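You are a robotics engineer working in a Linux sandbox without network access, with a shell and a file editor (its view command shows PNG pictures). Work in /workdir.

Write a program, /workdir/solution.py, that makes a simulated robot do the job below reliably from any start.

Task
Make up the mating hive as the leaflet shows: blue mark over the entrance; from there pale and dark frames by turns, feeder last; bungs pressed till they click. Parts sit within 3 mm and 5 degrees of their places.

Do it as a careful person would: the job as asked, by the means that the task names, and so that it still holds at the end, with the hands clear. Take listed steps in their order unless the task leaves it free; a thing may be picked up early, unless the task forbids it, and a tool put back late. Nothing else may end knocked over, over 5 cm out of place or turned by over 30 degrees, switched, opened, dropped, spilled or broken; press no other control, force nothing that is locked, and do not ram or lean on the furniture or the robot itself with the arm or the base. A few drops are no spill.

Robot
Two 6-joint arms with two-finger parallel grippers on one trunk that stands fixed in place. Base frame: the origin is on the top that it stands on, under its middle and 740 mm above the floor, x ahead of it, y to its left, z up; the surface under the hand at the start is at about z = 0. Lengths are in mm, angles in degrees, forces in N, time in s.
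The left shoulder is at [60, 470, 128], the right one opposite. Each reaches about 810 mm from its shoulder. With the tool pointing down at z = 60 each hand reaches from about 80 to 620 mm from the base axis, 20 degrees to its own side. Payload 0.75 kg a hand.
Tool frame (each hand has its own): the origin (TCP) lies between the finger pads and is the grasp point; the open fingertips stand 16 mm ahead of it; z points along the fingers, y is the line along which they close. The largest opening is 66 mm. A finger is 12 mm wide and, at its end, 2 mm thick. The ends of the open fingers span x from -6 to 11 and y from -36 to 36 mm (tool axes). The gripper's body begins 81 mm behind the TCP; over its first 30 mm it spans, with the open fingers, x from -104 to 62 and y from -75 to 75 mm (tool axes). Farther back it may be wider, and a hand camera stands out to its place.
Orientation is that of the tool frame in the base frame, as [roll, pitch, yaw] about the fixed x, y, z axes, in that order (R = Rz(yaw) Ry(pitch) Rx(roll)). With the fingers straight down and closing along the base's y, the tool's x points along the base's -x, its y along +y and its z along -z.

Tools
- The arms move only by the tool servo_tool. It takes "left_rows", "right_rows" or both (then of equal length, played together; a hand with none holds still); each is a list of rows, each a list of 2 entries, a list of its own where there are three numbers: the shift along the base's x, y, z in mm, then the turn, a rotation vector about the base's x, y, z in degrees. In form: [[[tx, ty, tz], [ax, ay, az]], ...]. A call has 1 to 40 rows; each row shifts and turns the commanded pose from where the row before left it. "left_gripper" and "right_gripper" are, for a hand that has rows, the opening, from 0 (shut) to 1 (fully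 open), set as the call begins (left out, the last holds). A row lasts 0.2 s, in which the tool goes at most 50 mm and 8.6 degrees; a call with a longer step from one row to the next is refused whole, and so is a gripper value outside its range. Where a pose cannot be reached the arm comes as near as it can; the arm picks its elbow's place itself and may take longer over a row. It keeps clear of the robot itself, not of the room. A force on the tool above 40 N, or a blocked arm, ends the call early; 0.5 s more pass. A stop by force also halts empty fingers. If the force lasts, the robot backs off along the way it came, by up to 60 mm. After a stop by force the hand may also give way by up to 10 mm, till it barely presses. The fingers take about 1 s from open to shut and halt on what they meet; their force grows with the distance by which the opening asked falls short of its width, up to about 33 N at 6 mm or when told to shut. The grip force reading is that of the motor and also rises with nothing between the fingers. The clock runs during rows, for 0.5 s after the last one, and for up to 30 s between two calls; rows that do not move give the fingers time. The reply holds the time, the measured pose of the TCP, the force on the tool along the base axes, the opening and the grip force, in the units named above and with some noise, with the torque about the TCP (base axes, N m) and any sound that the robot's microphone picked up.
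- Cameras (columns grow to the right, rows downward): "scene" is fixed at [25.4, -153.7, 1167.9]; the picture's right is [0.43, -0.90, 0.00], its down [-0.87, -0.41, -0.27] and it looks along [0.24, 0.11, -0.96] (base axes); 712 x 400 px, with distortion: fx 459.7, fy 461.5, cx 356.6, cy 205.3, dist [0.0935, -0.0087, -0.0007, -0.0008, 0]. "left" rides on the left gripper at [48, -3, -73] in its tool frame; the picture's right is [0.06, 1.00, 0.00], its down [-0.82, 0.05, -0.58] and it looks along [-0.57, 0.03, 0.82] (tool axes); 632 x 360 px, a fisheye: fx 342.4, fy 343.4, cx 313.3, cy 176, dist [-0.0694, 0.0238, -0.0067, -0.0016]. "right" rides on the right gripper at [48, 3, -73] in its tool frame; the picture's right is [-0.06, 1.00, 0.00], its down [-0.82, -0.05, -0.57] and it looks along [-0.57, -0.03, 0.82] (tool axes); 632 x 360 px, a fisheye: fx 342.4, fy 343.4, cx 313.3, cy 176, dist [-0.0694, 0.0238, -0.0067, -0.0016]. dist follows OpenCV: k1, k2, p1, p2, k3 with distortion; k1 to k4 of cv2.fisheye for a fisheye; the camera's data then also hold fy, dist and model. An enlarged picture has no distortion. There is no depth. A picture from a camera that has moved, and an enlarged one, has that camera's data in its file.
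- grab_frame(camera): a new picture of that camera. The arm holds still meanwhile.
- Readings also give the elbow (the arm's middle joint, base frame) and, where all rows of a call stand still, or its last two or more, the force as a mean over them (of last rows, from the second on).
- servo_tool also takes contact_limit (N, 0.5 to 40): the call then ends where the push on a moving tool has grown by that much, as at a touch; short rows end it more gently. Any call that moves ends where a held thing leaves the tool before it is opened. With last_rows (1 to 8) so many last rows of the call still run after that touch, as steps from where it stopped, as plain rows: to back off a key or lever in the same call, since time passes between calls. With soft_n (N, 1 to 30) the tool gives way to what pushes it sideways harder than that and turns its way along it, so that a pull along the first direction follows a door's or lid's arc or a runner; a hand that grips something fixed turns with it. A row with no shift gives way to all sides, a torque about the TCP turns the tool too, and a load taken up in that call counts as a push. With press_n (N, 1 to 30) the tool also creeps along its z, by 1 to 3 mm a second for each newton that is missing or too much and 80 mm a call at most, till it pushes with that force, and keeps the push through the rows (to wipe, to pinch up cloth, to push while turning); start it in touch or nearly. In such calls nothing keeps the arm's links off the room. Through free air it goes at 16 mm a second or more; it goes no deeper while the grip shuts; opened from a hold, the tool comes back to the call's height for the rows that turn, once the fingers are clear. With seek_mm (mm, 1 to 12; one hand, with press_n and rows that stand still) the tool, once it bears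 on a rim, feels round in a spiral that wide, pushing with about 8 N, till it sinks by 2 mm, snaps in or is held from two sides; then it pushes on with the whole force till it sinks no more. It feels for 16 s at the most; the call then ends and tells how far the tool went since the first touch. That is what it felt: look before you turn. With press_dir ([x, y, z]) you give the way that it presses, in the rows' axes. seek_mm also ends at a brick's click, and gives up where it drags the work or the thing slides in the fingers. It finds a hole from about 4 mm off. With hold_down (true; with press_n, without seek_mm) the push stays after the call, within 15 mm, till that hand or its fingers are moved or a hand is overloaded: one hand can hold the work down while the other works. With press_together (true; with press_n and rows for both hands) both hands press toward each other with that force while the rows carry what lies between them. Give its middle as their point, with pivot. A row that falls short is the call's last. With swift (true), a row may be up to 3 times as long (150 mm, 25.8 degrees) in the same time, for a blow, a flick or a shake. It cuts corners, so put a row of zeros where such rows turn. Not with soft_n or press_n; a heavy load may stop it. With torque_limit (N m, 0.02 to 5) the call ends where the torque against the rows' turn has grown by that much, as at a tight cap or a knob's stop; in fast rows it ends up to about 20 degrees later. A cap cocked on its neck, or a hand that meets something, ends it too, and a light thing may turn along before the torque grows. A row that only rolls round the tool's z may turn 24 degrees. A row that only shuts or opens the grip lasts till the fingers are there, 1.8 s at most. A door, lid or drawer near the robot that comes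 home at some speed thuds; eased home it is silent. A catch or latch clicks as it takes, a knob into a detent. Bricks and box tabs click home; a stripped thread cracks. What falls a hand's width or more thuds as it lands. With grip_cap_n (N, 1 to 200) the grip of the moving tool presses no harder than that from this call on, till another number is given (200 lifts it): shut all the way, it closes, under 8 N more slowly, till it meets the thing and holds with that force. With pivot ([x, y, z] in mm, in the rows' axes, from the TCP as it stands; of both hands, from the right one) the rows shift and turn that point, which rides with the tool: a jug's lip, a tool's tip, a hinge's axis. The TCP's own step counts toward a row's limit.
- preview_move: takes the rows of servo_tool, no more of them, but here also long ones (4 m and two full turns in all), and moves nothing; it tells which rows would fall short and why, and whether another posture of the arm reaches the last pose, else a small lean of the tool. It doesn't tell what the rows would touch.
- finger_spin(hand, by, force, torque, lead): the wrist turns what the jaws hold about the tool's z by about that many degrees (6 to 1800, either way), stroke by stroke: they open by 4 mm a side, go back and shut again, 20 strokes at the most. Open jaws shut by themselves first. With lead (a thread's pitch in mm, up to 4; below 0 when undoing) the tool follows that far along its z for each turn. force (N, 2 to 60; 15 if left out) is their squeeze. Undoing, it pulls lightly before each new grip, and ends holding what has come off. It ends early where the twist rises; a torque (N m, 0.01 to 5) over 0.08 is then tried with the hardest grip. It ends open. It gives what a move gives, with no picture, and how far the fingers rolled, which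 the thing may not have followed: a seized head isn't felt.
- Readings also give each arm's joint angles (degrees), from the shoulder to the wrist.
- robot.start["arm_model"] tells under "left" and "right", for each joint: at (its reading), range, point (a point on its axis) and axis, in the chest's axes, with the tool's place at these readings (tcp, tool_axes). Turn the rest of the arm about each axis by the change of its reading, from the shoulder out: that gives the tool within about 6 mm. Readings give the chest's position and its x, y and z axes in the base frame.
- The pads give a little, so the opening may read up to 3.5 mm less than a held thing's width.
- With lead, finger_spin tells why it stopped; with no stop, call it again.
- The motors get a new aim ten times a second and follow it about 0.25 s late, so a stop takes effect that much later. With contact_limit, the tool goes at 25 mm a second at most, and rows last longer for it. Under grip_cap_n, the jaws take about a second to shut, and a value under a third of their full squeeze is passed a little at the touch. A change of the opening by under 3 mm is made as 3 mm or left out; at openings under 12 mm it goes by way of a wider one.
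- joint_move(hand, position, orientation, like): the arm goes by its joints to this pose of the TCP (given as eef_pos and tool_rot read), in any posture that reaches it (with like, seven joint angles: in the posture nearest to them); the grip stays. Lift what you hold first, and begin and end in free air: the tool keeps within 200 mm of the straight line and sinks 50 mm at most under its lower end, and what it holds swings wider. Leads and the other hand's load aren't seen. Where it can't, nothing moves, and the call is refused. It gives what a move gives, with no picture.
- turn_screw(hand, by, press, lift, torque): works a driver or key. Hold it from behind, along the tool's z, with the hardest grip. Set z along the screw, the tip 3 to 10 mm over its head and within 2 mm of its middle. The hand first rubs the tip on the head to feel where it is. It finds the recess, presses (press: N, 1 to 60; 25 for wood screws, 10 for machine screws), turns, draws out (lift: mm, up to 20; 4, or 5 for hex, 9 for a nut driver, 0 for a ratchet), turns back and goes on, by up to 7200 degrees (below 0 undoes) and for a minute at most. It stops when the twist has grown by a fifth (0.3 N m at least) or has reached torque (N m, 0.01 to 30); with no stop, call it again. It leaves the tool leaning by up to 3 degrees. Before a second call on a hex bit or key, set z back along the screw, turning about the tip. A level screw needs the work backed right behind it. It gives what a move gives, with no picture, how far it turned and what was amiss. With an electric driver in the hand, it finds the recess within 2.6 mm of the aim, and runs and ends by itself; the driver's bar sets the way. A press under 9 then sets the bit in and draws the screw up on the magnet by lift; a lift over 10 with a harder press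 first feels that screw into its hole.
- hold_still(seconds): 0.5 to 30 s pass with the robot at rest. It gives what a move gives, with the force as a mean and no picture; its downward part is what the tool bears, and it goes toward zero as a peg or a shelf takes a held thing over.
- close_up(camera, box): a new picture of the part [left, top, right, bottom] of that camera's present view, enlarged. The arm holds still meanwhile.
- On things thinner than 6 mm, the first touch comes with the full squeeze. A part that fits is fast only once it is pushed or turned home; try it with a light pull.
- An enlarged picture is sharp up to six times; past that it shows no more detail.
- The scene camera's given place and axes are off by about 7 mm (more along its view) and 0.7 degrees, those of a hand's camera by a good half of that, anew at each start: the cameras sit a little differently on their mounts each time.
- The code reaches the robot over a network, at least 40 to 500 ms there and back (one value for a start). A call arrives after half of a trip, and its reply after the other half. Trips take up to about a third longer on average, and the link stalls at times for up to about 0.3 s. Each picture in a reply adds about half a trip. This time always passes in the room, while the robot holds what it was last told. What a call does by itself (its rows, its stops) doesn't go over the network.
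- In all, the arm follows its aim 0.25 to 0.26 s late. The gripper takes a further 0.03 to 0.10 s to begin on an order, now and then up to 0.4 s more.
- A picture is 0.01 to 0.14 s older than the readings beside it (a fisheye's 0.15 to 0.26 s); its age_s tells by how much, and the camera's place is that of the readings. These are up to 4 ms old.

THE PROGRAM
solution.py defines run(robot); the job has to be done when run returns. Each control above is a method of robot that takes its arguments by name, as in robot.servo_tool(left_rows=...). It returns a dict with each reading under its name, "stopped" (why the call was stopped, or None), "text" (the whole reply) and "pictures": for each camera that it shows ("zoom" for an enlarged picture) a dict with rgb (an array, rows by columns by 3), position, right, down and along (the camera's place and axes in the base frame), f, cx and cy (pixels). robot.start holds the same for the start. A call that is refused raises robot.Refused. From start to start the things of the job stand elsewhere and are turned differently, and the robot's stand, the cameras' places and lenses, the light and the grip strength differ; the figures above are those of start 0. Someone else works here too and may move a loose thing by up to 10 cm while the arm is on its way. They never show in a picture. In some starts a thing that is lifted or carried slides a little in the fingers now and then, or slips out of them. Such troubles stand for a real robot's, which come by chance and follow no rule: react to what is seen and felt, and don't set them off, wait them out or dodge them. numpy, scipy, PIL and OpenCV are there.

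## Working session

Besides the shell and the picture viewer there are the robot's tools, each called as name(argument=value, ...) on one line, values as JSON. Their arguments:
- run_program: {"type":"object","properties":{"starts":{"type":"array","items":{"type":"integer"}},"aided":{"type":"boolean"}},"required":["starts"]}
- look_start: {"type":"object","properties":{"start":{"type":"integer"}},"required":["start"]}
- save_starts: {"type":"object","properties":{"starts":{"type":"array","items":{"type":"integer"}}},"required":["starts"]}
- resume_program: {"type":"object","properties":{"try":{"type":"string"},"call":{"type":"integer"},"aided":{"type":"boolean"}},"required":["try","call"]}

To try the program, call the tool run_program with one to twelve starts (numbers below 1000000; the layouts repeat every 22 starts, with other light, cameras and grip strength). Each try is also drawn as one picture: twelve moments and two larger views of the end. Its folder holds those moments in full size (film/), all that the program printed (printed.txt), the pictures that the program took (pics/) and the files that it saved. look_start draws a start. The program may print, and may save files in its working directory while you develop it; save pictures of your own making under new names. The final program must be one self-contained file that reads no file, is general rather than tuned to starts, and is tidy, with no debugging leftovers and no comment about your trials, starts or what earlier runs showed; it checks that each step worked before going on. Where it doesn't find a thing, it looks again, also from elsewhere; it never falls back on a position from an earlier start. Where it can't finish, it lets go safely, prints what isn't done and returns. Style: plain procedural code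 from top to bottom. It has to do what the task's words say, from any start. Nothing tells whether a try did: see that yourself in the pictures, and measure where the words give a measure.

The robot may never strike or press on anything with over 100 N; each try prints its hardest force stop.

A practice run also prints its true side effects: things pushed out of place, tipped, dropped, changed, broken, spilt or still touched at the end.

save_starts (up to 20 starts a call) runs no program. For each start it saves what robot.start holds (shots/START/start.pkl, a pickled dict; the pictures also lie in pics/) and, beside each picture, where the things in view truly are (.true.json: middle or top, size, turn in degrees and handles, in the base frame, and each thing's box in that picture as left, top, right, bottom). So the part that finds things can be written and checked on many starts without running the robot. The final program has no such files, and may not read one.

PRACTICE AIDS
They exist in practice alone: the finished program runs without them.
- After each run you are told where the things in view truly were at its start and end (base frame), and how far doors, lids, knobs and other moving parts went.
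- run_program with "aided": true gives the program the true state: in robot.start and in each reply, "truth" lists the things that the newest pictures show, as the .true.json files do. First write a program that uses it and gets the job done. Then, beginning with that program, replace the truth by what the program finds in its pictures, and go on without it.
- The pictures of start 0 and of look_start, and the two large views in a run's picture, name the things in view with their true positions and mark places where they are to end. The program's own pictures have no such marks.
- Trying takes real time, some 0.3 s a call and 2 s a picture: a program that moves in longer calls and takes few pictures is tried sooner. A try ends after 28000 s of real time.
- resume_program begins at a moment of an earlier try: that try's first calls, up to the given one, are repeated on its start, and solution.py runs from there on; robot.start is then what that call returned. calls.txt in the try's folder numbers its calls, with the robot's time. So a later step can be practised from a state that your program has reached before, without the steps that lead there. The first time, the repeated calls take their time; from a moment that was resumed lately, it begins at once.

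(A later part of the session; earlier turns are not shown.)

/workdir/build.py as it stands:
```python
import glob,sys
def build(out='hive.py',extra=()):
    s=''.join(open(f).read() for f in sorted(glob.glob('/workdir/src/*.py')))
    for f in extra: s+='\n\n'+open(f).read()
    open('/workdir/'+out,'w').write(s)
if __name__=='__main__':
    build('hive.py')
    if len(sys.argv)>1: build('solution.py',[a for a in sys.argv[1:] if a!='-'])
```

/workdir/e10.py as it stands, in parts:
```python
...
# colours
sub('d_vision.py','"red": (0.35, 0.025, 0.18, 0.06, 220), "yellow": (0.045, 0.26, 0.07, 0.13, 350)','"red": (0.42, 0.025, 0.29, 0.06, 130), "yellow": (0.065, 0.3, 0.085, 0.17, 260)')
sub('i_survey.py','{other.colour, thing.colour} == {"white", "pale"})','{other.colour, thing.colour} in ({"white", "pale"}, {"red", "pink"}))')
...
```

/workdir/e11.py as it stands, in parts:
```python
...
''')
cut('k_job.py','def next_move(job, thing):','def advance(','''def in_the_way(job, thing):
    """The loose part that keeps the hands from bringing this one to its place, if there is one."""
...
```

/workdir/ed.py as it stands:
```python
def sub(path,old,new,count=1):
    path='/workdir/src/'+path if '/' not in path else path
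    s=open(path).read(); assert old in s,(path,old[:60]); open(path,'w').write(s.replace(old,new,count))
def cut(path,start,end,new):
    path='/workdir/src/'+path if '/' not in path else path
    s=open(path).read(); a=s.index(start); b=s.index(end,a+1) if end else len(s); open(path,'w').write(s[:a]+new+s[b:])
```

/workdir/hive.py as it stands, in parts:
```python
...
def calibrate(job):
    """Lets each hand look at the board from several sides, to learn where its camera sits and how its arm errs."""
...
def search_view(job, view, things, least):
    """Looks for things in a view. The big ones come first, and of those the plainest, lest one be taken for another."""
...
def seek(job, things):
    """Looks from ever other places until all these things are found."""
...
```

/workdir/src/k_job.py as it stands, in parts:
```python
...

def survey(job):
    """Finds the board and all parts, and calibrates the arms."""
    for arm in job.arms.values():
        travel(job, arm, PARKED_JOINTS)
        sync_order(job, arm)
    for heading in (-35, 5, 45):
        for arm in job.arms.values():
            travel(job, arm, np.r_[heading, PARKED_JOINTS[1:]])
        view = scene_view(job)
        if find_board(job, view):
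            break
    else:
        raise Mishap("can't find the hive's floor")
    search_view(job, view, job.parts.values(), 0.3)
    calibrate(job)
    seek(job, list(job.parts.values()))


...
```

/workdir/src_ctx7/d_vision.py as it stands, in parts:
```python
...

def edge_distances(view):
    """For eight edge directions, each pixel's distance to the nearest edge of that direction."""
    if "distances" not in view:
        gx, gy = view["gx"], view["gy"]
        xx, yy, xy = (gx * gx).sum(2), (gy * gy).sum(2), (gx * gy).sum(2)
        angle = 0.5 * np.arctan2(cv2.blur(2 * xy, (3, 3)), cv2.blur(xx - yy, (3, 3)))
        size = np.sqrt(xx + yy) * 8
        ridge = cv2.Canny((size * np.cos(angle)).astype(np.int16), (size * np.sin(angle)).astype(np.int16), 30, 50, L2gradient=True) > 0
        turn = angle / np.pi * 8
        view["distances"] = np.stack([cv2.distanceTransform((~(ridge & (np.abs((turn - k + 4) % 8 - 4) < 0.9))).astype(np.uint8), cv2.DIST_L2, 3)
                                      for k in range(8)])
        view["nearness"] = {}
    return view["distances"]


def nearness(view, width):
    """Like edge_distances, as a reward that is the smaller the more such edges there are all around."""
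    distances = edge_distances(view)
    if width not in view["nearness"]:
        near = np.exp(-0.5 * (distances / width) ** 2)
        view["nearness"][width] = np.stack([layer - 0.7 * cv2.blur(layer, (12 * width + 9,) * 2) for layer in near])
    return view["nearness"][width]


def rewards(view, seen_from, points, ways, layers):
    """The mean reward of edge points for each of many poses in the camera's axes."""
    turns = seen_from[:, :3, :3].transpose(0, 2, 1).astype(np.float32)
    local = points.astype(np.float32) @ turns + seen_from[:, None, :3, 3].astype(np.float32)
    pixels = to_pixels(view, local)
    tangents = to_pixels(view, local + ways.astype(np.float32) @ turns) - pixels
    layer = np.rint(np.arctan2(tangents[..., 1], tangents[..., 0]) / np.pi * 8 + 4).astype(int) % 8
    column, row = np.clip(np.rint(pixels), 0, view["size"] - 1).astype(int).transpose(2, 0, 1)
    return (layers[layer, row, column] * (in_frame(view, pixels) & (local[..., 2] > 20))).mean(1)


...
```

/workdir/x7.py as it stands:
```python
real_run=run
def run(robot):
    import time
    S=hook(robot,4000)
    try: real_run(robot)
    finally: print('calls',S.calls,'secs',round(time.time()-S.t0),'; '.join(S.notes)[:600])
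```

run_program(starts=[30,38,39,41,33,35,37,22])

```text
start 30: the simulator could not run this start; take another

start 38: the program did not end by itself; ended at 57 s after 23 calls; force stops 0; side effects: none; picture: runs/033_start38/film.png
truly, at the start (base frame, mm): entrance block middle [250.0, 125.0, 16.0], turned -90.0 degrees; hive body middle [405.0, 125.0, 59.0], turned -90.0 degrees; pale wax frame middle [417.0, -225.0, 56.0], turned -90.0 degrees; dark comb frame middle [249.0, -225.0, 56.0], turned -90.0 degrees; pale wax frame middle [291.0, -225.0, 56.0], turned -90.0 degrees; dark comb frame middle [333.0, -225.0, 56.0], turned -90.0 degrees; pale wax frame middle [501.0, -225.0, 56.0], turned -90.0 degrees; dark comb frame middle [459.0, -225.0, 56.0], turned -90.0 degrees; frame feeder middle [375.0, -225.0, 56.0], turned -90.0 degrees; hive inner cover middle [420.0, 354.0, 27.0], turned -71.0 degrees; hive roof middle [378.0, -437.0, 32.0], turned -172.0 degrees; feed bung middle [210.0, 401.0, 12.0], turned -88.0 degrees; queen cell bung middle [222.0, 278.0, 20.0], turned -77.0 degrees; hive floor middle [374.0, -50.0, 28.0], turned -90.0 degrees; hive work board middle [375.0, -50.0, 40.0], turned -90.0 degrees; hive leaflet middle [665.0, -49.0, 133.0], turned -88.0 degrees
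truly, at the end (base frame, mm): entrance block middle [250.0, 125.0, 16.0], turned -90.0 degrees; hive body middle [405.0, 125.0, 59.0], turned -90.0 degrees; pale wax frame middle [417.0, -225.0, 56.0], turned -90.0 degrees; dark comb frame middle [249.0, -225.0, 56.0], turned -90.0 degrees; pale wax frame middle [291.0, -225.0, 56.0], turned -90.0 degrees; dark comb frame middle [333.0, -225.0, 56.0], turned -90.0 degrees; pale wax frame middle [501.0, -225.0, 56.0], turned -90.0 degrees; dark comb frame middle [459.0, -225.0, 56.0], turned -90.0 degrees; frame feeder middle [375.0, -225.0, 56.0], turned -90.0 degrees; hive inner cover middle [420.0, 354.0, 27.0], turned -71.0 degrees; hive roof middle [378.0, -437.0, 32.0], turned -172.0 degrees; feed bung middle [210.0, 401.0, 12.0], turned -88.0 degrees; queen cell bung middle [222.0, 278.0, 20.0], turned -77.0 degrees; hive floor middle [374.0, -50.0, 28.0], turned -90.0 degrees; hive work board middle [375.0, -50.0, 40.0], turned -90.0 degrees; hive leaflet middle [665.0, -49.0, 133.0], turned -88.0 degrees

start 39: the program ran to its end; ended at 1128 s after 520 calls; force stops 0; side effects: none; picture: runs/033_start39/film.png
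truly, at the start (base frame, mm): entrance block middle [246.0, 158.0, 16.0], turned 134.0 degrees; hive body middle [405.0, 125.0, 59.0], turned -90.0 degrees; pale wax frame middle [417.0, -225.0, 56.0], turned -90.0 degrees; dark comb frame middle [249.0, -225.0, 56.0], turned -90.0 degrees; pale wax frame middle [291.0, -225.0, 56.0], turned -90.0 degrees; dark comb frame middle [333.0, -225.0, 56.0], turned -90.0 degrees; pale wax frame middle [501.0, -225.0, 56.0], turned -90.0 degrees; dark comb frame middle [459.0, -225.0, 56.0], turned -90.0 degrees; frame feeder middle [375.0, -225.0, 56.0], turned -90.0 degrees; hive inner cover middle [478.0, 332.0, 23.0], turned 154.0 degrees; hive roof middle [409.0, -427.0, 32.0], turned -76.0 degrees; feed bung middle [174.0, 316.0, 11.0], turned 114.0 degrees; queen cell bung middle [154.0, 256.0, 11.0], turned -84.0 degrees; hive floor middle [374.0, -50.0, 28.0], turned -90.0 degrees; hive work board middle [375.0, -50.0, 40.0], turned -90.0 degrees; hive leaflet middle [661.0, -55.0, 133.0], turned -93.0 degrees
truly, at the end (base frame, mm): entrance block middle [293.0, -49.0, 28.0], turned 90.0 degrees; hive body middle [389.0, -50.0, 86.0], turned -90.0 degrees; hive inner cover middle [390.0, -50.0, 147.0], turned -90.0 degrees; hive roof middle [390.0, -50.0, 167.0], turned 90.0 degrees; feed bung middle [452.0, -50.0, 148.0], turned -9.0 degrees
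calls 520 secs 1741 entrance block x3; body x2; yellow bung x2; red bung x2

start 41: the program ran to its end; ended at 1033 s after 503 calls; force stops 0; side effects: none; picture: runs/033_start41/film.png
truly, at the start (base frame, mm): entrance block middle [184.0, 261.0, 16.0], turned -10.0 degrees; hive body middle [355.0, 175.0, 59.0], turned -90.0 degrees; pale wax frame middle [367.0, -175.0, 56.0], turned -90.0 degrees; dark comb frame middle [199.0, -175.0, 56.0], turned -90.0 degrees; pale wax frame middle [241.0, -175.0, 56.0], turned -90.0 degrees; dark comb frame middle [283.0, -175.0, 56.0], turned -90.0 degrees; pale wax frame middle [451.0, -175.0, 56.0], turned -90.0 degrees; dark comb frame middle [409.0, -175.0, 56.0], turned -90.0 degrees; frame feeder middle [325.0, -175.0, 56.0], turned -90.0 degrees; hive inner cover middle [373.0, 404.0, 23.0], turned -88.0 degrees; hive roof middle [332.0, -359.0, 32.0], turned 83.0 degrees; feed bung middle [200.0, 398.0, 20.0], turned -94.0 degrees; queen cell bung middle [129.0, 345.0, 11.0], turned 141.0 degrees; hive floor middle [324.0, 0.0, 28.0], turned -90.0 degrees; hive work board middle [325.0, 0.0, 40.0], turned -90.0 degrees; hive leaflet middle [632.0, -67.0, 133.0], turned -90.0 degrees
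truly, at the end (base frame, mm): entrance block middle [243.0, 1.0, 28.0], turned -90.0 degrees; hive body middle [340.0, 0.0, 86.0], turned -90.0 degrees; hive inner cover middle [340.0, 0.0, 147.0], turned -90.0 degrees; hive roof middle [341.0, 0.0, 167.0], turned -90.0 degrees; feed bung middle [402.0, 0.0, 148.0], turned 84.0 degrees; queen cell bung middle [300.0, 0.0, 147.0], turned -14.0 degrees
calls 503 secs 1659 yellow bung x2

start 33: the simulator could not run this start; take another

start 35: the simulator could not run this start; take another

start 37: the simulator could not run this start; take another

start 22: the program ran to its end; ended at 1108 s after 559 calls; force stops 0; side effects: none; picture: runs/033_start22/film.png
truly, at the start (base frame, mm): entrance block middle [212.0, 174.0, 15.0], turned -18.0 degrees; hive body middle [405.0, 125.0, 59.0], turned -90.0 degrees; pale wax frame middle [417.0, -225.0, 56.0], turned -90.0 degrees; dark comb frame middle [249.0, -225.0, 56.0], turned -90.0 degrees; pale wax frame middle [291.0, -225.0, 56.0], turned -90.0 degrees; dark comb frame middle [333.0, -225.0, 56.0], turned -90.0 degrees; pale wax frame middle [501.0, -225.0, 56.0], turned -90.0 degrees; dark comb frame middle [459.0, -225.0, 56.0], turned -90.0 degrees; frame feeder middle [375.0, -225.0, 56.0], turned -90.0 degrees; hive inner cover middle [408.0, 344.0, 27.0], turned -111.0 degrees; hive roof middle [398.0, -426.0, 32.0], turned 111.0 degrees; feed bung middle [131.0, 269.0, 11.0], turned 16.0 degrees; queen cell bung middle [143.0, 369.0, 11.0], turned 163.0 degrees; hive floor middle [374.0, -50.0, 28.0], turned -90.0 degrees; hive work board middle [375.0, -50.0, 40.0], turned -90.0 degrees;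 hive leaflet middle [671.0, 31.0, 133.0], turned -92.0 degrees
truly, at the end (base frame, mm): entrance block middle [294.0, -49.0, 28.0], turned -90.0 degrees; hive body middle [391.0, -50.0, 86.0], turned -90.0 degrees; hive inner cover middle [392.0, -50.0, 147.0], turned -90.0 degrees; hive roof middle [391.0, -50.0, 167.0], turned -90.0 degrees; feed bung middle [454.0, -50.0, 147.0], turned -84.0 degrees
calls 559 secs 1756 entrance block x3; yellow bung x2; red bung x2
```

```bash
cd /workdir; ls runs | grep 033; ls runs/033_start38 | head -30; tail -5 runs/033_start38/log.txt | cut -c1-200; cat runs/033_start38/printed.txt | tail; tail -3 runs/033_start38/calls.txt | cut -c1-200; free -m; nproc; cat /sys/fs/cgroup/memory.max /sys/fs/cgroup/memory.peak /sys/fs/cgroup/memory.events 2>/dev/null; df -h /workdir /tmp; du -sh runs
```

```text
033_start22
033_start30
033_start33
033_start35
033_start37
033_start38
033_start39
033_start41
calls.txt
drives.pkl
film
film.png
log.txt
mosaic13.png
ov009_0.jpg
ov010_0.jpg
ov011_0.jpg
ov012_0.jpg
pics
printed.txt
solution.py
st001.pkl
st002.pkl
st003.pkl
st004.pkl
st005.pkl
st006.pkl
st007.pkl
st008.pkl
st009.pkl
st010.pkl
st011.pkl
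st012.pkl
st013.pkl
[  79 c13]   locate8 s red bung inf True plain 0.85 65/0.73 mid[234.5 398.9   9.9] up[ 0.07 -0.12  0.99] yaw0 
[  96 c15]   look9 l:714/0.62 d18.9/2.9 | floor 464/0.64 at[393.4 -55.2   9.1] d[-0.  -0.6  0.1][-0.  -0.   0.1]
[ 100 c17]   look10 l:529/0.62 d3.8/0.2 | floor 342/0.63 at[393.1 -55.1   9.2] d[-0.3  0.1  0.1][-0.   0.  -0.1]
[ 104 c19]   look11 l:545/0.58 d0.5/0.1 | floor 296/0.59 at[393.  -55.1   9.2] d[-0.1  0.1  0.1][-0.  0. -0.]
[ 107 c21]   look12 l:611/0.62 d0.3/0.1 | floor 398/0.66 at[392.9 -54.7   9.4] d[-0.1  0.4  0.1][-0.  -0.   0.1]
21 54.3 s grab_frame
22 56.5 s servo_tool
23 56.7 s grab_frame
               total        used        free      shared  buff/cache   available
Mem:            3984         360        3419          13         433        3623
Swap:              0           0           0
2
Filesystem      Size  Used Avail Use% Mounted on
/dev/vda        252G  3.9G   78G   5% /
/dev/vda        252G  3.9G   78G   5% /
2.2G	runs
```

```bash
cd /workdir; for s in 30 33 35 37; do echo == $s; ls runs/033_start$s | wc -l; tail -2 runs/033_start$s/log.txt | cut -c1-160; done; dmesg 2>/dev/null | tail -15; ps aux --sort=-rss | head -5
```

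```text
== 30
26
[ 240 c25]   look12 l:576/0.70 d1.3/0.2 | floor 431/0.66 at[375.   -5.4   9.5] d[ 0.3 -0.1  0.2][ 0.  -0.  -0.1]
[ 245 c27]   look13 l:547/0.67 d0.8/0.1 | floor 322/0.65 at[375.1  -5.9   9.5] d[ 0.1 -0.5  0.1][ 0.  -0.   0.1]
== 33
26
[ 238 c25]   look13 l:589/0.62 d0.3/0.2 | floor 399/0.64 at[365.5 -51.7   9.4] d[-0.4  0.   0.1][-0.   0.   0.1]
[ 246 c28]   look14 r:818/0.67 d13.5/2.4 | floor 522/0.66 at[366.  -51.    9.4] d[0.5 0.6 0. ][ 0.  -0.  -0.2]
== 35
31
[ 257 c30]   look15 r:574/0.70 d4.7/0.3 | floor 413/0.69 at[384.6 -58.    9.5] d[-0.  -0.3  0. ][ 0.1  0.  -0. ]
[ 263 c32]   look16 r:998/0.68 d3.1/0.2 | floor 527/0.65 at[383.7 -57.9   9.5] d[-1.   0.1  0. ][-0. -0. -0.]
== 37
27
[ 238 c25]   look13 l:403/0.64 d0.4/0.1 | floor 209/0.64 at[374.1 -56.5   9.4] d[-0.3 -0.3  0. ][-0.  0. -0.]
[ 246 c28]   look14 r:719/0.62 d9.5/2.3 | floor 486/0.62 at[374.2 -55.7   9.4] d[0.1 0.8 0. ][ 0.  -0.  -0.1]
USER       PID %CPU %MEM    VSZ   RSS TTY      STAT START   TIME COMMAND
root         1  0.1  0.3  66016 14380 ?        S<Ll Jan01   4:19 /process_api --firecracker-init --addr 0.0.0.0:2024 --max-ws-buffer-size 32768 --block-local-connections --log-vsock-port 5002 --control-vsock-port 5001 --listen-vsock-port 2024 --tcp-readiness-only --auth-required
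agent     9582  0.0  0.1   7112  4224 ?        R    08:53   0:00 ps aux --sort=-rss
agent      451  0.0  0.0   6036  3520 ?        Ss   Jan01   0:00 bash /dev/fd/3
```

```bash
cd /workdir; python3 - <<'EOF'
import glob
from PIL import Image
print(sorted({Image.open(f).size for f in glob.glob('runs/*/mosaic*.png')},key=lambda s:s[0]*s[1]))
EOF
cat > e12.py <<'EOF'
from ed import *
cut('d_vision.py','def edge_distances(view):','def rewards(','''def edge_distances(view):
    """For eight edge directions, each pixel's distance to the nearest edge of that direction, in eighths of a pixel."""
    if "distances" not in view:
        gx, gy = view["gx"], view["gy"]
        xx, yy, xy = (gx * gx).sum(2), (gy * gy).sum(2), (gx * gy).sum(2)
        angle = 0.5 * np.arctan2(cv2.blur(2 * xy, (3, 3)), cv2.blur(xx - yy, (3, 3)))
        size = np.sqrt(xx + yy) * 8
        ridge = cv2.Canny((size * np.cos(angle)).astype(np.int16), (size * np.sin(angle)).astype(np.int16), 30, 50, L2gradient=True) > 0
        blanks = (~(ridge & (np.abs((angle / np.pi * 8 - k + 4) % 8 - 4) < 0.9)) for k in range(8))
        view["distances"] = [cv2.convertScaleAbs(np.minimum(cv2.distanceTransform(blank.astype(np.uint8), cv2.DIST_L2, 3), 31), alpha=8) for blank in blanks]
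        view["nearness"] = {}
    return view["distances"]


def nearness(view, width):
    """Like edge_distances, as a reward that is the smaller the more such edges there are all around."""
    distances = edge_distances(view)
    if width not in view["nearness"]:
        bell = np.exp(-0.5 * (np.arange(256, dtype=np.float32) / 8 / width) ** 2)
        view["nearness"][width] = layers = np.empty((8, *distances[0].shape), np.float16)
        for layer, distance in zip(layers, distances):
            layer[:] = bell[distance] - 0.7 * cv2.blur(bell[distance], (12 * width + 9,) * 2)
    return view["nearness"][width]


''')
sub('d_vision.py','''(local[..., 2] > 20))).mean(1)''','''(local[..., 2] > 20))).mean(1, np.float32)''')
sub('k_job.py','''    search_view(job, view, job.parts.values(), 0.3)
    calibrate(job)
    seek(job, list(job.parts.values()))
''','''    search_view(job, view, job.parts.values(), 0.3)
''')
sub('k_job.py','''    """Finds the board and all parts, and calibrates the arms."""''','''    """Finds the board, and the parts that the scene camera shows plainly."""''')
sub('k_job.py','''        survey(job)
        while steps:''','''        survey(job)
        calibrate(job)
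        while steps:''')
EOF
PYTHONPATH=/workdir python3 e12.py; python3 build.py; timeout 500 python3 t49.py; for s in 39 22; do sed -n '/CHECKPOINT entrance/,/DONE body/p' runs/033_start$s/log.txt | cut -c1-210; done
```

```text
[(1524, 689), (1477, 729), (1535, 713), (1495, 737), (1461, 756), (1512, 792), (1468, 833), (1460, 878), (1533, 878), (1508, 947), (1437, 994), (1280, 1184), (1577, 972), (1571, 1002), (1568, 1013), (1557, 1047), (1582, 1056), (1375, 1217), (1325, 1283), (1575, 1085), (1451, 1185), (1570, 1107)]
import 94 MB peak 94 now 0.4
load 138 MB peak 138 now 0.4
(792, 1512, 3)
board 269 MB peak 269 now 3.7
search 380 MB peak 283 now 17.0
look 380 MB peak 274 now 17.6
[ 692 c39] CHECKPOINT entrance block call 39
[ 692 c39] PLAN19 entrance block left  w 12 tip [ 1. -1.  5.] roll 10 lean 14>10@-91 camunder goal [301.1 -40.   21.6]
[ 700 c43]   look20 l:188/0.72 d0.9/0.2
[ 701 c43]   locate21 l entrance block 130 True plain 0.89 93/0.87 mid[260.8 169.5  14.1] up[ 0.14 -0.02  0.99] yaw43 d[ 2.3  0.3 -1.5] 
[ 702 c43] PLAN22 entrance block left  w 12 tip [1. 0. 5.] roll 18 lean 18>0@-22 camtop goal [301.1 -40.   21.6]
[ 705 c45]   look23 l:117/0.59 d0.7/0.2
[ 707 c45]   locate24 l entrance block 130 True plain 0.75 116/0.73 mid[258.4 169.8  16.4] up[-0. -0.  1.] yaw43 d[-1.1 -0.3 -0.2] 
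[ 707 c45] PLAN25 entrance block left  w 12 tip [ 1. -1.  6.] roll 15 lean 18>10@-91 camunder goal [301.1 -40.   21.6]
[ 711 c47]   look26 l:210/0.70 d0.3/0.0
[ 712 c47]   locate27 l entrance block 130 True plain 0.79 118/0.71 mid[258.5 169.2  16.1] up[-0. -0.  1.] yaw43 d[ 0.1 -0.6 -0.2] 
[ 718 c51]    width 10.8 of 12
[ 734 c57]   look28 l:139/0.69 d0.8/0.1 r:496/0.65 d0.9/0.2 | entrance block 152/0.77 at[300.8 -41.9  44.1] d[ 0.7 -0.6  0.5][-0.7 -1.9  0.3]
[ 746 c63]    lower -0.2,-0,22.4 -0.4,-0.5,15.7 -0.3,-0.8,11.5 -0.1,-0.2,5.9 0,0,0.1 0.1,0.1,0 [-0.1  0.1 -0.3] F [-1.3, 1.5, 7.4] w 10.8
[ 754 c68]   look29 l:240/0.70 d0.4/0.1 r:597/0.66 d0.5/0.1 | entrance block 222/0.75 at[301.4 -40.7  22.3] d[ 0.1 -0.8  0.7][-0.3 -1.3 -0. ]
[ 754 c68]   look30 l:240/0.70 d0.1/0.0 r:593/0.66 d0.1/0.0 | entrance block 216/0.77 at[301.3 -39.7  21.6] d[ 0.1  0.3 -0. ][-0.  -0.  -0.3]
[ 754 c68] DONE entrance block 3 [ 0.1  0.3 -0. ] [-0.  -0.  -0.3]
[ 754 c68] CHECKPOINT body call 68
[ 754 c68] PLAN31 body left  w 5 tip [ 4. 62. 82.] roll -0 lean 20>20@-1 camtop goal [397.6 -42.1  36.3]
[ 766 c72]   look32 l:162/0.63 d0.9/0.1
[ 768 c72]   locate33 l body 130 True plain 0.31 433/0.52 mid[351.1 135.4  59.6] up[-0.  0.  1.] yaw179 d[-65.5   2.8   0.6] mark
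[ 768 c72] PLAN34 body left  w 5 tip [ 5. 62. 82.] roll 0 lean 30>30@-1 camtop goal [397.6 -42.1  36.3]
[ 771 c74]   look35 l:186/0.67 d0.5/0.0
[ 773 c74]   locate36 l body 130 True plain 0.59 386/0.49 mid[351.3 135.6  59.4] up[0. 0. 1.] yaw179 d[ 0.2  0.2 -0.2] mark
[ 778 c78]    width 4.7 of 5
[ 792 c84]   look37 l:293/0.53 d0.9/0.1 r:582/0.59 d0.3/0.1 | body 598/0.54 at[398.7 -38.1  50.4] d[ 0.5  1.7 -0.8][ 0.6 -0.4  0.4]
[ 808 c92]    lower -0.4,-0.4,15.3 1.3,0.4,10.9 -0,-0.7,5.2 0.2,-0.5,2 -0.6,-0.2,0.1 [-0.1  0.1  0.3] F [-2.1, 1.7, 1.0] w 4.7
[ 815 c97]   look38 l:602/0.59 d0.5/0.0 r:571/0.62 d0.1/0.1 | body 804/0.58 at[397.  -42.1  36.1] d[ 0.1  0.3 -0.3][ 0.2 -0.  -0.1]
[ 816 c97]   look39 l:607/0.59 d0.0/0.0 r:572/0.62 d0.0/0.0 | body 805/0.58 at[397.1 -42.1  36.2] d[-0.5 -0.1 -0.1][0.1 0.  0.1]
[ 816 c97] DONE body 2 [-0.5 -0.1 -0.1] [0.1 0.  0.1]
[ 682 c41] CHECKPOINT entrance block call 41
[ 682 c41] PLAN19 entrance block left  w 12 tip [ 1. -1.  5.] roll 10 lean 21>10@-90 camunder goal [295.2 -50.4  21.6]
[ 689 c44]   look20 l:119/0.66 d2.1/0.3
[ 691 c44]   locate21 l entrance block 130 True plain 0.91 117/0.87 mid[219.  172.8  13.8] up[ 0.17 -0.06  0.98] yaw73 d[ 5.6 -1.2  0.6] 
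[ 691 c44] PLAN22 entrance block left  w 12 tip [-1. -1.  5.] roll -0 lean 14>10@-90 camunder goal [295.2 -50.4  21.6]
[ 695 c46]   look23 l:126/0.75 d0.8/0.1
[ 697 c46]   locate24 l entrance block 130 True plain 0.96 70/0.90 mid[213.  172.8  15.1] up[ 0.   -0.14  0.99] yaw72 d[-4.9  0.  -0. ] 
[ 697 c46] PLAN25 entrance block left  w 12 tip [ 0. -1.  4.] roll 0 lean 18>10@-90 camunder goal [295.2 -50.4  21.6]
[ 700 c48]   look26 l:128/0.68 d0.4/0.1
[ 702 c48]   locate27 l entrance block 130 True plain 0.96 74/0.89 mid[212.6 173.1  15.2] up[-0.   -0.14  0.99] yaw72 d[-0.4  0.3  0.1] 
[ 708 c52]    width 10.8 of 12
[ 725 c58]   look28 l:110/0.72 d1.3/0.1 r:462/0.66 d2.7/0.1 | entrance block 135/0.74 at[293.5 -47.8  41.2] d[ 0.   0.5 -0.4][-0.  -0.2 -0. ]
[ 742 c64]    lower 0.4,-0.1,19.9 -0,1.7,15.1 -0.1,-0.5,12.2 -0.9,0.8,5 0.3,-0.2,2 0.2,0.2,0.4 [ 0.2  0.1 -0.1] F [3.5, -4.8, 7.9] w 10.8
[ 751 c69]   look29 l:262/0.72 d0.2/0.0 r:569/0.65 d0.5/0.1 | entrance block 202/0.77 at[296.2 -50.   21.5] d[ 0.8  0.2 -0.5][-0.4 -3.5 -0. ]
[ 751 c69]   look30 l:263/0.72 d0.0/0.0 r:580/0.64 d0.1/0.0 | entrance block 214/0.75 at[295.4 -50.2  21.5] d[ 0.2  0.2 -0. ][-0.  -0.  -0.1]
[ 751 c69] DONE entrance block 3 [ 0.2  0.2 -0. ] [-0.  -0.  -0.1]
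[ 751 c69] CHECKPOINT body call 69
[ 751 c69] PLAN31 body left  w 5 tip [ 3. 62. 81.] roll -0 lean 15>15@0 camtop goal [391.7 -50.3  36.2]
[ 759 c73]   look32 l:203/0.74 d1.1/0.0
[ 760 c73]   locate33 l body 130 True plain 0.68 346/0.57 mid[406.4 124.4  59.8] up[ 0. -0.  1.] yaw180 d[-0.3 -0.1  0.3] mark
[ 769 c80]    width 4.6 of 5
[ 784 c86]   look34 l:213/0.57 d1.0/0.0 r:761/0.60 d0.5/0.1 | body 700/0.59 at[391.5 -48.6  50.1] d[ 0.8  2.4 -2.3][ 0.9 -0.7  0.2]
[ 797 c94]    unsettled [-1.5  1.5 -4.3] 0.7
[ 804 c98]    lower -1.5,1.5,11.7 -0.2,-0.7,8.6 -0.3,-1,4.1 0.8,-0.1,-0 0.4,-0,-0.3 [-0.2  0.1 -0.1] F [-1.3, 1.6, 5.6] w 4.6
[ 812 c103]   look35 l:501/0.66 d0.4/0.0 r:812/0.61 d0.5/0.1 | body 878/0.64 at[392.6 -50.5  35.7] d[ 0.6  0.  -0.1][ 0.2 -0.2 -0. ]
[ 812 c103]   look36 l:506/0.66 d0.2/0.0 r:806/0.61 d0.2/0.0 | body 878/0.64 at[392.4 -50.6  35.9] d[ 0.7 -0.3 -0.3][ 0.  -0.1 -0.2]
[ 812 c103] DONE body 1 [ 0.7 -0.3 -0.3] [ 0.  -0.1 -0.2]
```

```bash
cd /workdir; python3 build.py devhook.py x7.py
```

```text
(no output)
```

run_program(starts=[52,55,57,59])

```text
start 52: the program ran to its end; ended at 1073 s after 584 calls; force stops 0; side effects: none; picture: runs/034_start52/film.png
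truly, at the start (base frame, mm): entrance block middle [250.0, 175.0, 16.0], turned -90.0 degrees; hive body middle [405.0, 175.0, 59.0], turned -90.0 degrees; pale wax frame middle [417.0, -175.0, 56.0], turned -90.0 degrees; dark comb frame middle [249.0, -175.0, 56.0], turned -90.0 degrees; pale wax frame middle [291.0, -175.0, 56.0], turned -90.0 degrees; dark comb frame middle [333.0, -175.0, 56.0], turned -90.0 degrees; pale wax frame middle [501.0, -175.0, 56.0], turned -90.0 degrees; dark comb frame middle [459.0, -175.0, 56.0], turned -90.0 degrees; frame feeder middle [375.0, -175.0, 56.0], turned -90.0 degrees; hive inner cover middle [436.0, 406.0, 27.0], turned -45.0 degrees; hive roof middle [447.0, -378.0, 32.0], turned 84.0 degrees; feed bung middle [257.0, 399.0, 20.0], turned -54.0 degrees; queen cell bung middle [233.0, 475.0, 11.0], turned -166.0 degrees; hive floor middle [374.0, 0.0, 28.0], turned -90.0 degrees; hive work board middle [375.0, 0.0, 40.0], turned -90.0 degrees; hive leaflet middle [680.0, -34.0, 133.0], turned -91.0 degrees
truly, at the end (base frame, mm): entrance block middle [294.0, 0.0, 28.0], turned -90.0 degrees; hive body middle [391.0, -1.0, 86.0], turned -90.0 degrees; hive inner cover middle [391.0, -1.0, 147.0], turned -90.0 degrees; hive roof middle [391.0, -2.0, 167.0], turned -91.0 degrees; feed bung middle [453.0, -2.0, 147.0], turned 67.0 degrees; queen cell bung middle [351.0, -1.0, 147.0], turned -75.0 degrees
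calls 584 secs 1155 entrance block x2; yellow bung x2; red bung x2

start 55: the program ran to its end; ended at 1007 s after 532 calls; force stops 0; side effects: none; picture: runs/034_start55/film.png
truly, at the start (base frame, mm): entrance block middle [234.0, 210.0, 16.0], turned 105.0 degrees; hive body middle [405.0, 125.0, 59.0], turned -90.0 degrees; pale wax frame middle [417.0, -225.0, 56.0], turned -90.0 degrees; dark comb frame middle [249.0, -225.0, 56.0], turned -90.0 degrees; pale wax frame middle [291.0, -225.0, 56.0], turned -90.0 degrees; dark comb frame middle [333.0, -225.0, 56.0], turned -90.0 degrees; pale wax frame middle [501.0, -225.0, 56.0], turned -90.0 degrees; dark comb frame middle [459.0, -225.0, 56.0], turned -90.0 degrees; frame feeder middle [375.0, -225.0, 56.0], turned -90.0 degrees; hive inner cover middle [440.0, 356.0, 27.0], turned -146.0 degrees; hive roof middle [410.0, -435.0, 32.0], turned -16.0 degrees; feed bung middle [133.0, 314.0, 11.0], turned 35.0 degrees; queen cell bung middle [251.0, 384.0, 20.0], turned -135.0 degrees; hive floor middle [374.0, -50.0, 28.0], turned -90.0 degrees; hive work board middle [375.0, -50.0, 40.0], turned -90.0 degrees; hive leaflet middle [662.0, -29.0, 133.0], turned -88.0 degrees
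truly, at the end (base frame, mm): entrance block middle [293.0, -49.0, 28.0], turned 90.0 degrees; hive body middle [390.0, -50.0, 86.0], turned -90.0 degrees; hive inner cover middle [390.0, -50.0, 147.0], turned -90.0 degrees; hive roof middle [389.0, -50.0, 167.0], turned 90.0 degrees; feed bung middle [451.0, -49.0, 148.0], turned -115.0 degrees; queen cell bung middle [350.0, -50.0, 147.0], turned -73.0 degrees
calls 532 secs 1086 yellow bung x2; red bung x2

start 57: the program ran to its end; ended at 1133 s after 551 calls; force stops 0; side effects: none; picture: runs/034_start57/film.png
truly, at the start (base frame, mm): entrance block middle [210.0, 153.0, 15.0], turned -19.0 degrees; hive body middle [405.0, 125.0, 59.0], turned -90.0 degrees; pale wax frame middle [417.0, -225.0, 56.0], turned -90.0 degrees; dark comb frame middle [249.0, -225.0, 56.0], turned -90.0 degrees; pale wax frame middle [291.0, -225.0, 56.0], turned -90.0 degrees; dark comb frame middle [333.0, -225.0, 56.0], turned -90.0 degrees; pale wax frame middle [501.0, -225.0, 56.0], turned -90.0 degrees; dark comb frame middle [459.0, -225.0, 56.0], turned -90.0 degrees; frame feeder middle [375.0, -225.0, 56.0], turned -90.0 degrees; hive inner cover middle [444.0, 331.0, 23.0], turned 5.0 degrees; hive roof middle [405.0, -405.0, 32.0], turned -90.0 degrees; feed bung middle [232.0, 267.0, 20.0], turned 19.0 degrees; queen cell bung middle [151.0, 270.0, 11.0], turned -104.0 degrees; hive floor middle [374.0, -50.0, 28.0], turned -90.0 degrees; hive work board middle [375.0, -50.0, 40.0], turned -90.0 degrees; hive leaflet middle [657.0, -164.0, 133.0], turned -92.0 degrees
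truly, at the end (base frame, mm): entrance block middle [294.0, -49.0, 28.0], turned -90.0 degrees; hive body middle [390.0, -51.0, 86.0], turned -90.0 degrees; hive inner cover middle [390.0, -50.0, 147.0], turned -90.0 degrees; hive roof middle [391.0, -50.0, 167.0], turned 90.0 degrees; feed bung middle [452.0, -50.0, 147.0], turned -74.0 degrees; queen cell bung middle [350.0, -51.0, 147.0], turned 165.0 degrees
calls 551 secs 1178 entrance block x5; dark frame 2: the right arm was stopped; dark frame 2 x2; yellow bung x3; red bung x2

start 59: the program ran to its end; ended at 1017 s after 495 calls; force stops 0; side effects: none; picture: runs/034_start59/film.png
truly, at the start (base frame, mm): entrance block middle [213.0, 116.0, 15.0], turned 14.0 degrees; hive body middle [405.0, 125.0, 59.0], turned -90.0 degrees; pale wax frame middle [417.0, -225.0, 56.0], turned -90.0 degrees; dark comb frame middle [249.0, -225.0, 56.0], turned -90.0 degrees; pale wax frame middle [291.0, -225.0, 56.0], turned -90.0 degrees; dark comb frame middle [333.0, -225.0, 56.0], turned -90.0 degrees; pale wax frame middle [501.0, -225.0, 56.0], turned -90.0 degrees; dark comb frame middle [459.0, -225.0, 56.0], turned -90.0 degrees; frame feeder middle [375.0, -225.0, 56.0], turned -90.0 degrees; hive inner cover middle [459.0, 327.0, 23.0], turned 144.0 degrees; hive roof middle [433.0, -382.0, 32.0], turned 96.0 degrees; feed bung middle [267.0, 402.0, 12.0], turned 10.0 degrees; queen cell bung middle [202.0, 337.0, 11.0], turned -15.0 degrees; hive floor middle [374.0, -50.0, 28.0], turned -90.0 degrees; hive work board middle [375.0, -50.0, 40.0], turned -90.0 degrees; hive leaflet middle [671.0, -90.0, 133.0], turned -90.0 degrees
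truly, at the end (base frame, mm): entrance block middle [293.0, -50.0, 28.0], turned -90.0 degrees; hive body middle [389.0, -50.0, 86.0], turned -90.0 degrees; hive inner cover middle [389.0, -49.0, 147.0], turned -90.0 degrees; hive roof middle [389.0, -50.0, 167.0], turned -90.0 degrees; feed bung middle [451.0, -49.0, 147.0], turned -112.0 degrees; queen cell bung middle [349.0, -50.0, 147.0], turned 129.0 degrees
calls 495 secs 1062 entrance block x3; yellow bung x2; red bung x2
```

```bash
cd /workdir; for s in 52 55 57 59; do echo == $s; grep -E "MISHAP|STOP|SOUND|False|none|OFF|DONE (roof|inner|.*bung)" runs/034_start$s/log.txt | cut -c1-150; done; sed -n '/CHECKPOINT entrance/,/DONE entrance/p' runs/034_start57/log.txt | cut -c1-210; sed -n '/CHECKPOINT dark frame 2/,/DONE dark frame 2/p' runs/034_start57/log.txt | cut -c1-210
```

```text
== 52
[ 124 c44]   locate21 l entrance block 130 False plain 0.20 59/0.42 mid[283.5 429.5  14.8] up[-0. -0.  1.] yaw90 d[-2.5  7.2 -0.2] 
[ 824 c439] DONE inner cover 1 [ 0.3 -0.2  0.2] [ 0.  -0.   0.1]
[ 941 c490]    SOUND snap
[ 952 c495] DONE yellow bung 2 [-0.3 -0.1 -0.3] [0.4 1.4 0. ]
[1061 c542]    SOUND snap
[1073 c547] DONE red bung 2 [0.1 0.6 0.2] [ 2.6 -0.7  0.6]
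[1147 c582] DONE roof 1 [-0.2 -1.7  0.5] [-0.5 -0.1  0.1]
== 55
[ 745 c390] DONE inner cover 1 [-0.7  0.2  0.2] [ 0.1 -0.   0. ]
[ 852 c436]    SOUND snap
[ 862 c441] DONE yellow bung 2 [-0.1 -0.2 -0. ] [0.  0.7 0.4]
[1005 c494]    SOUND snap
[1015 c499] DONE red bung 2 [-0.1  0.7  0.5] [ 2.4 -2.  -0.1]
[1078 c530] DONE roof 1 [-0.6 -1.1  0.7] [-0.2 -0.  -0. ]
== 57
[ 426 c189]    STOPPED stopped in row 19 (right hand): the held thing left the tool; the commanded pose is now the measured one | t: 455.7 left_eef_po
[ 426 c189] MISHAP the right arm was stopped @ ['advance', 'put', 'travel', 'drive', 'send']
[ 844 c406] DONE inner cover 1 [-0.1 -0.6  0.5] [ 0.1 -0.1 -0.2]
[ 971 c459]    SOUND snap
[ 982 c464] DONE yellow bung 3 [-0.1 -0.3 -0.5] [ 0.2  1.2 -0.3]
[1101 c515]    SOUND snap
[1110 c520] DONE red bung 2 [-0.5  0.2 -0.3] [ 0.4  1.9 -0.2]
[1170 c549] DONE roof 1 [ 0.4 -0.5  0.4] [-0.4 -0.1 -0.1]
== 59
[ 741 c362] DONE inner cover 1 [-0.5 -0.1  0.3] [ 0.1  0.  -0.1]
[ 860 c411]    SOUND snap
[ 871 c416] DONE yellow bung 2 [-0.2 -0.2 -0.5] [ 0.4  1.7 -0.4]
[ 976 c459]    SOUND snap
[ 988 c464] DONE red bung 2 [-0.6 -0.  -0.4] [-0.1  2.4 -0.1]
[1054 c493] DONE roof 1 [-0.2 -0.9  0.5] [-0.2  0.   0.3]
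[ 116 c38] CHECKPOINT entrance block call 38
[ 116 c38] PLAN19 entrance block left  w 12 tip [ 1. -1.  5.] roll 10 lean 21>10@-90 camunder goal [287.5 -58.2  21.5]
[ 123 c42]   look20 l:206/0.56 d2.8/0.3
[ 125 c42]   locate21 l entrance block 130 True plain 0.90 126/0.82 mid[211.4 146.   14.8] up[ 0.13 -0.06  0.99] yaw72 d[4.1 0.7 1.6] 
[ 125 c42] PLAN22 entrance block left  w 12 tip [-1. -1.  5.] roll -3 lean 13>10@-90 camunder goal [287.5 -58.2  21.5]
[ 127 c44]   look23 l:181/0.63 d0.3/0.1
[ 129 c44]   locate24 l entrance block 130 True plain 0.91 72/0.87 mid[206.6 146.9  15.1] up[-0.   -0.14  0.99] yaw71 d[-4.6  0.9  0.1] 
[ 129 c44] PLAN25 entrance block left  w 12 tip [-0. -1.  4.] roll -0 lean 18>10@-90 camunder goal [287.5 -58.2  21.5]
[ 132 c46]   look26 l:201/0.59 d0.4/0.1
[ 134 c46]   locate27 l entrance block 130 True plain 0.91 135/0.67 mid[204.5 148.3  16.7] up[ 0.06  0.14 -0.99] yaw71 d[-2.1  1.4  1.6] 
[ 144 c48] PLAN28 entrance block left  w 12 tip [-0. 23. 12.] roll -3 lean 38>60@-60 camunder REST [128.  148.9  52. ]
[ 159 c55]   look29 l:78/0.68 d1.4/0.1
[ 160 c55]   locate30 l entrance block 130 True plain 0.96 80/0.83 mid[207.6 147.5  12.7] up[ 0.   -0.14  0.99] yaw70 d[ 3.1 -0.8 -4. ] 
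[ 160 c55] PLAN31 entrance block left  w 12 tip [ 1. -1.  5.] roll 10 lean 21>10@-90 camunder goal [287.5 -58.2  21.5]
[ 169 c59]   look32 l:208/0.57 d0.2/0.1
[ 171 c59]   locate33 l entrance block 130 True plain 0.89 123/0.74 mid[206.8 147.3  14.7] up[-0.   -0.14  0.99] yaw70 d[-0.4 -0.3  1.5] 
[ 177 c63]    width 10.8 of 12
[ 191 c69]   look34 l:168/0.68 d1.1/0.1 r:431/0.64 d1.6/0.1 | entrance block 153/0.75 at[287.4 -57.9  42.9] d[ 0.9 -0.7  0.5][ 0.2 -1.3  0.3]
[ 203 c75]    lower 0.3,0.4,21 -0.8,-1.2,16.8 -0.1,-0.4,11.6 -0,0.1,6.7 0.2,-0.2,1.1 0.1,0.1,0.4 [-0.   0.   0.2] F [-0.4, 1.7, 6.0] w 10.8
[ 210 c80]   look35 l:322/0.68 d0.3/0.1 r:547/0.63 d0.6/0.0 | entrance block 263/0.73 at[287.9 -58.8  22.4] d[ 0.4 -0.7  0.6][-0.5 -1.9 -0.2]
[ 210 c80]   look36 l:285/0.68 d0.1/0.0 r:547/0.63 d0.3/0.0 | entrance block 224/0.72 at[287.6 -57.7  21.5] d[0.1 0.5 0.1][-0. -0.  0.]
[ 210 c80] DONE entrance block 5 [0.1 0.5 0.1] [-0. -0.  0.]
[ 393 c178] CHECKPOINT dark frame 2 call 178
[ 393 c178] PLAN57 dark frame 2 right  w 31.6 tip [-1.  0. 74.] roll 0 lean 15>15@-1 camtop goal [384.  -59.5  47.9]
[ 400 c181]   look58 r:264/0.61 d0.2/0.1
[ 402 c181]   locate59 r dark frame 2 130 True plain 0.76 100/0.60 mid[ 324.9 -233.9   57.8] up[ 0. -0.  1.] yaw-1 d[-0.3  0.5  1.8] 
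[ 426 c189]    STOPPED stopped in row 19 (right hand): the held thing left the tool; the commanded pose is now the measured one | t: 455.7 left_eef_pos: [414.8, 157.0, 263.7] left_tool_rot: [179.4, 19.6, 83.9] 
[ 426 c189] MISHAP the right arm was stopped @ ['advance', 'put', 'travel', 'drive', 'send']
[ 444 c204]   look60 s:1458/0.67
[ 451 c204]   locate61 s dark frame 2 inf True plain 0.52 173/0.56 mid[384.2 -60.   90.6] up[ 0.01 -0.    1.  ] yaw-0 d[  0.5  -0.1 -98.8] 
[ 451 c204] PLAN62 dark frame 2 right  w 31.6 tip [ 2. -0. 74.] roll 0 lean 25>25@-1 camtop goal [384.  -59.5  47.9]
[ 464 c208]   look63 r:465/0.49 d0.1/0.0
[ 466 c208]   locate64 r dark frame 2 130 True plain 0.78 130/0.68 mid[385.3 -58.9  90.3] up[0.05 0.03 1.  ] yaw-1 d[ 1.1  1.1 -0.4] 
[ 481 c216]   look65 r:523/0.62 d0.2/0.0 l:851/0.63 d0.1/0.1 | dark frame 2 247/0.65 at[380.2 -62.2 148.3] d[-3.7 -2.8  1.1][-2.   3.3 -0.4]
[ 490 c220]   look66 r:351/0.59 d0.2/0.0 l:745/0.62 d0.2/0.0 | dark frame 2 209/0.63 at[383.4 -58.2  78.9] d[-0.4  0.5 -0.4][ 0.1  0.5 -0. ]
[ 501 c228]    unsettled [-1.3 -1.3 -0.8] 0.3
[ 514 c235]    lower -1.3,-1.3,31.2 0.3,0.2,28.1 -0.1,1.1,21.5 2,0.4,17.7 -0.3,0.8,12.8 -0.7,1.4,7.4 1,0.3,1.8 0.7,0.1,0.2 [ 0.3 -0.1 -0. ] F [-0.3, -0.8, 5.0] w 31.0
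[ 521 c240]   look67 r:561/0.53 d0.2/0.1 l:771/0.62 d0.1/0.0 | dark frame 2 270/0.56 at[384.6 -60.5  47.4] d[-0.2 -1.3 -0.6][-0.1  0.  -0.1]
[ 522 c240]   look68 r:564/0.53 d0.1/0.0 l:773/0.62 d0.0/0.0 | dark frame 2 275/0.56 at[384.6 -59.7  47.9] d[ 0.6 -0.2  0. ][ 0.  -0.  -0.1]
[ 522 c240] DONE dark frame 2 2 [ 0.6 -0.2  0. ] [ 0.  -0.  -0.1]
```

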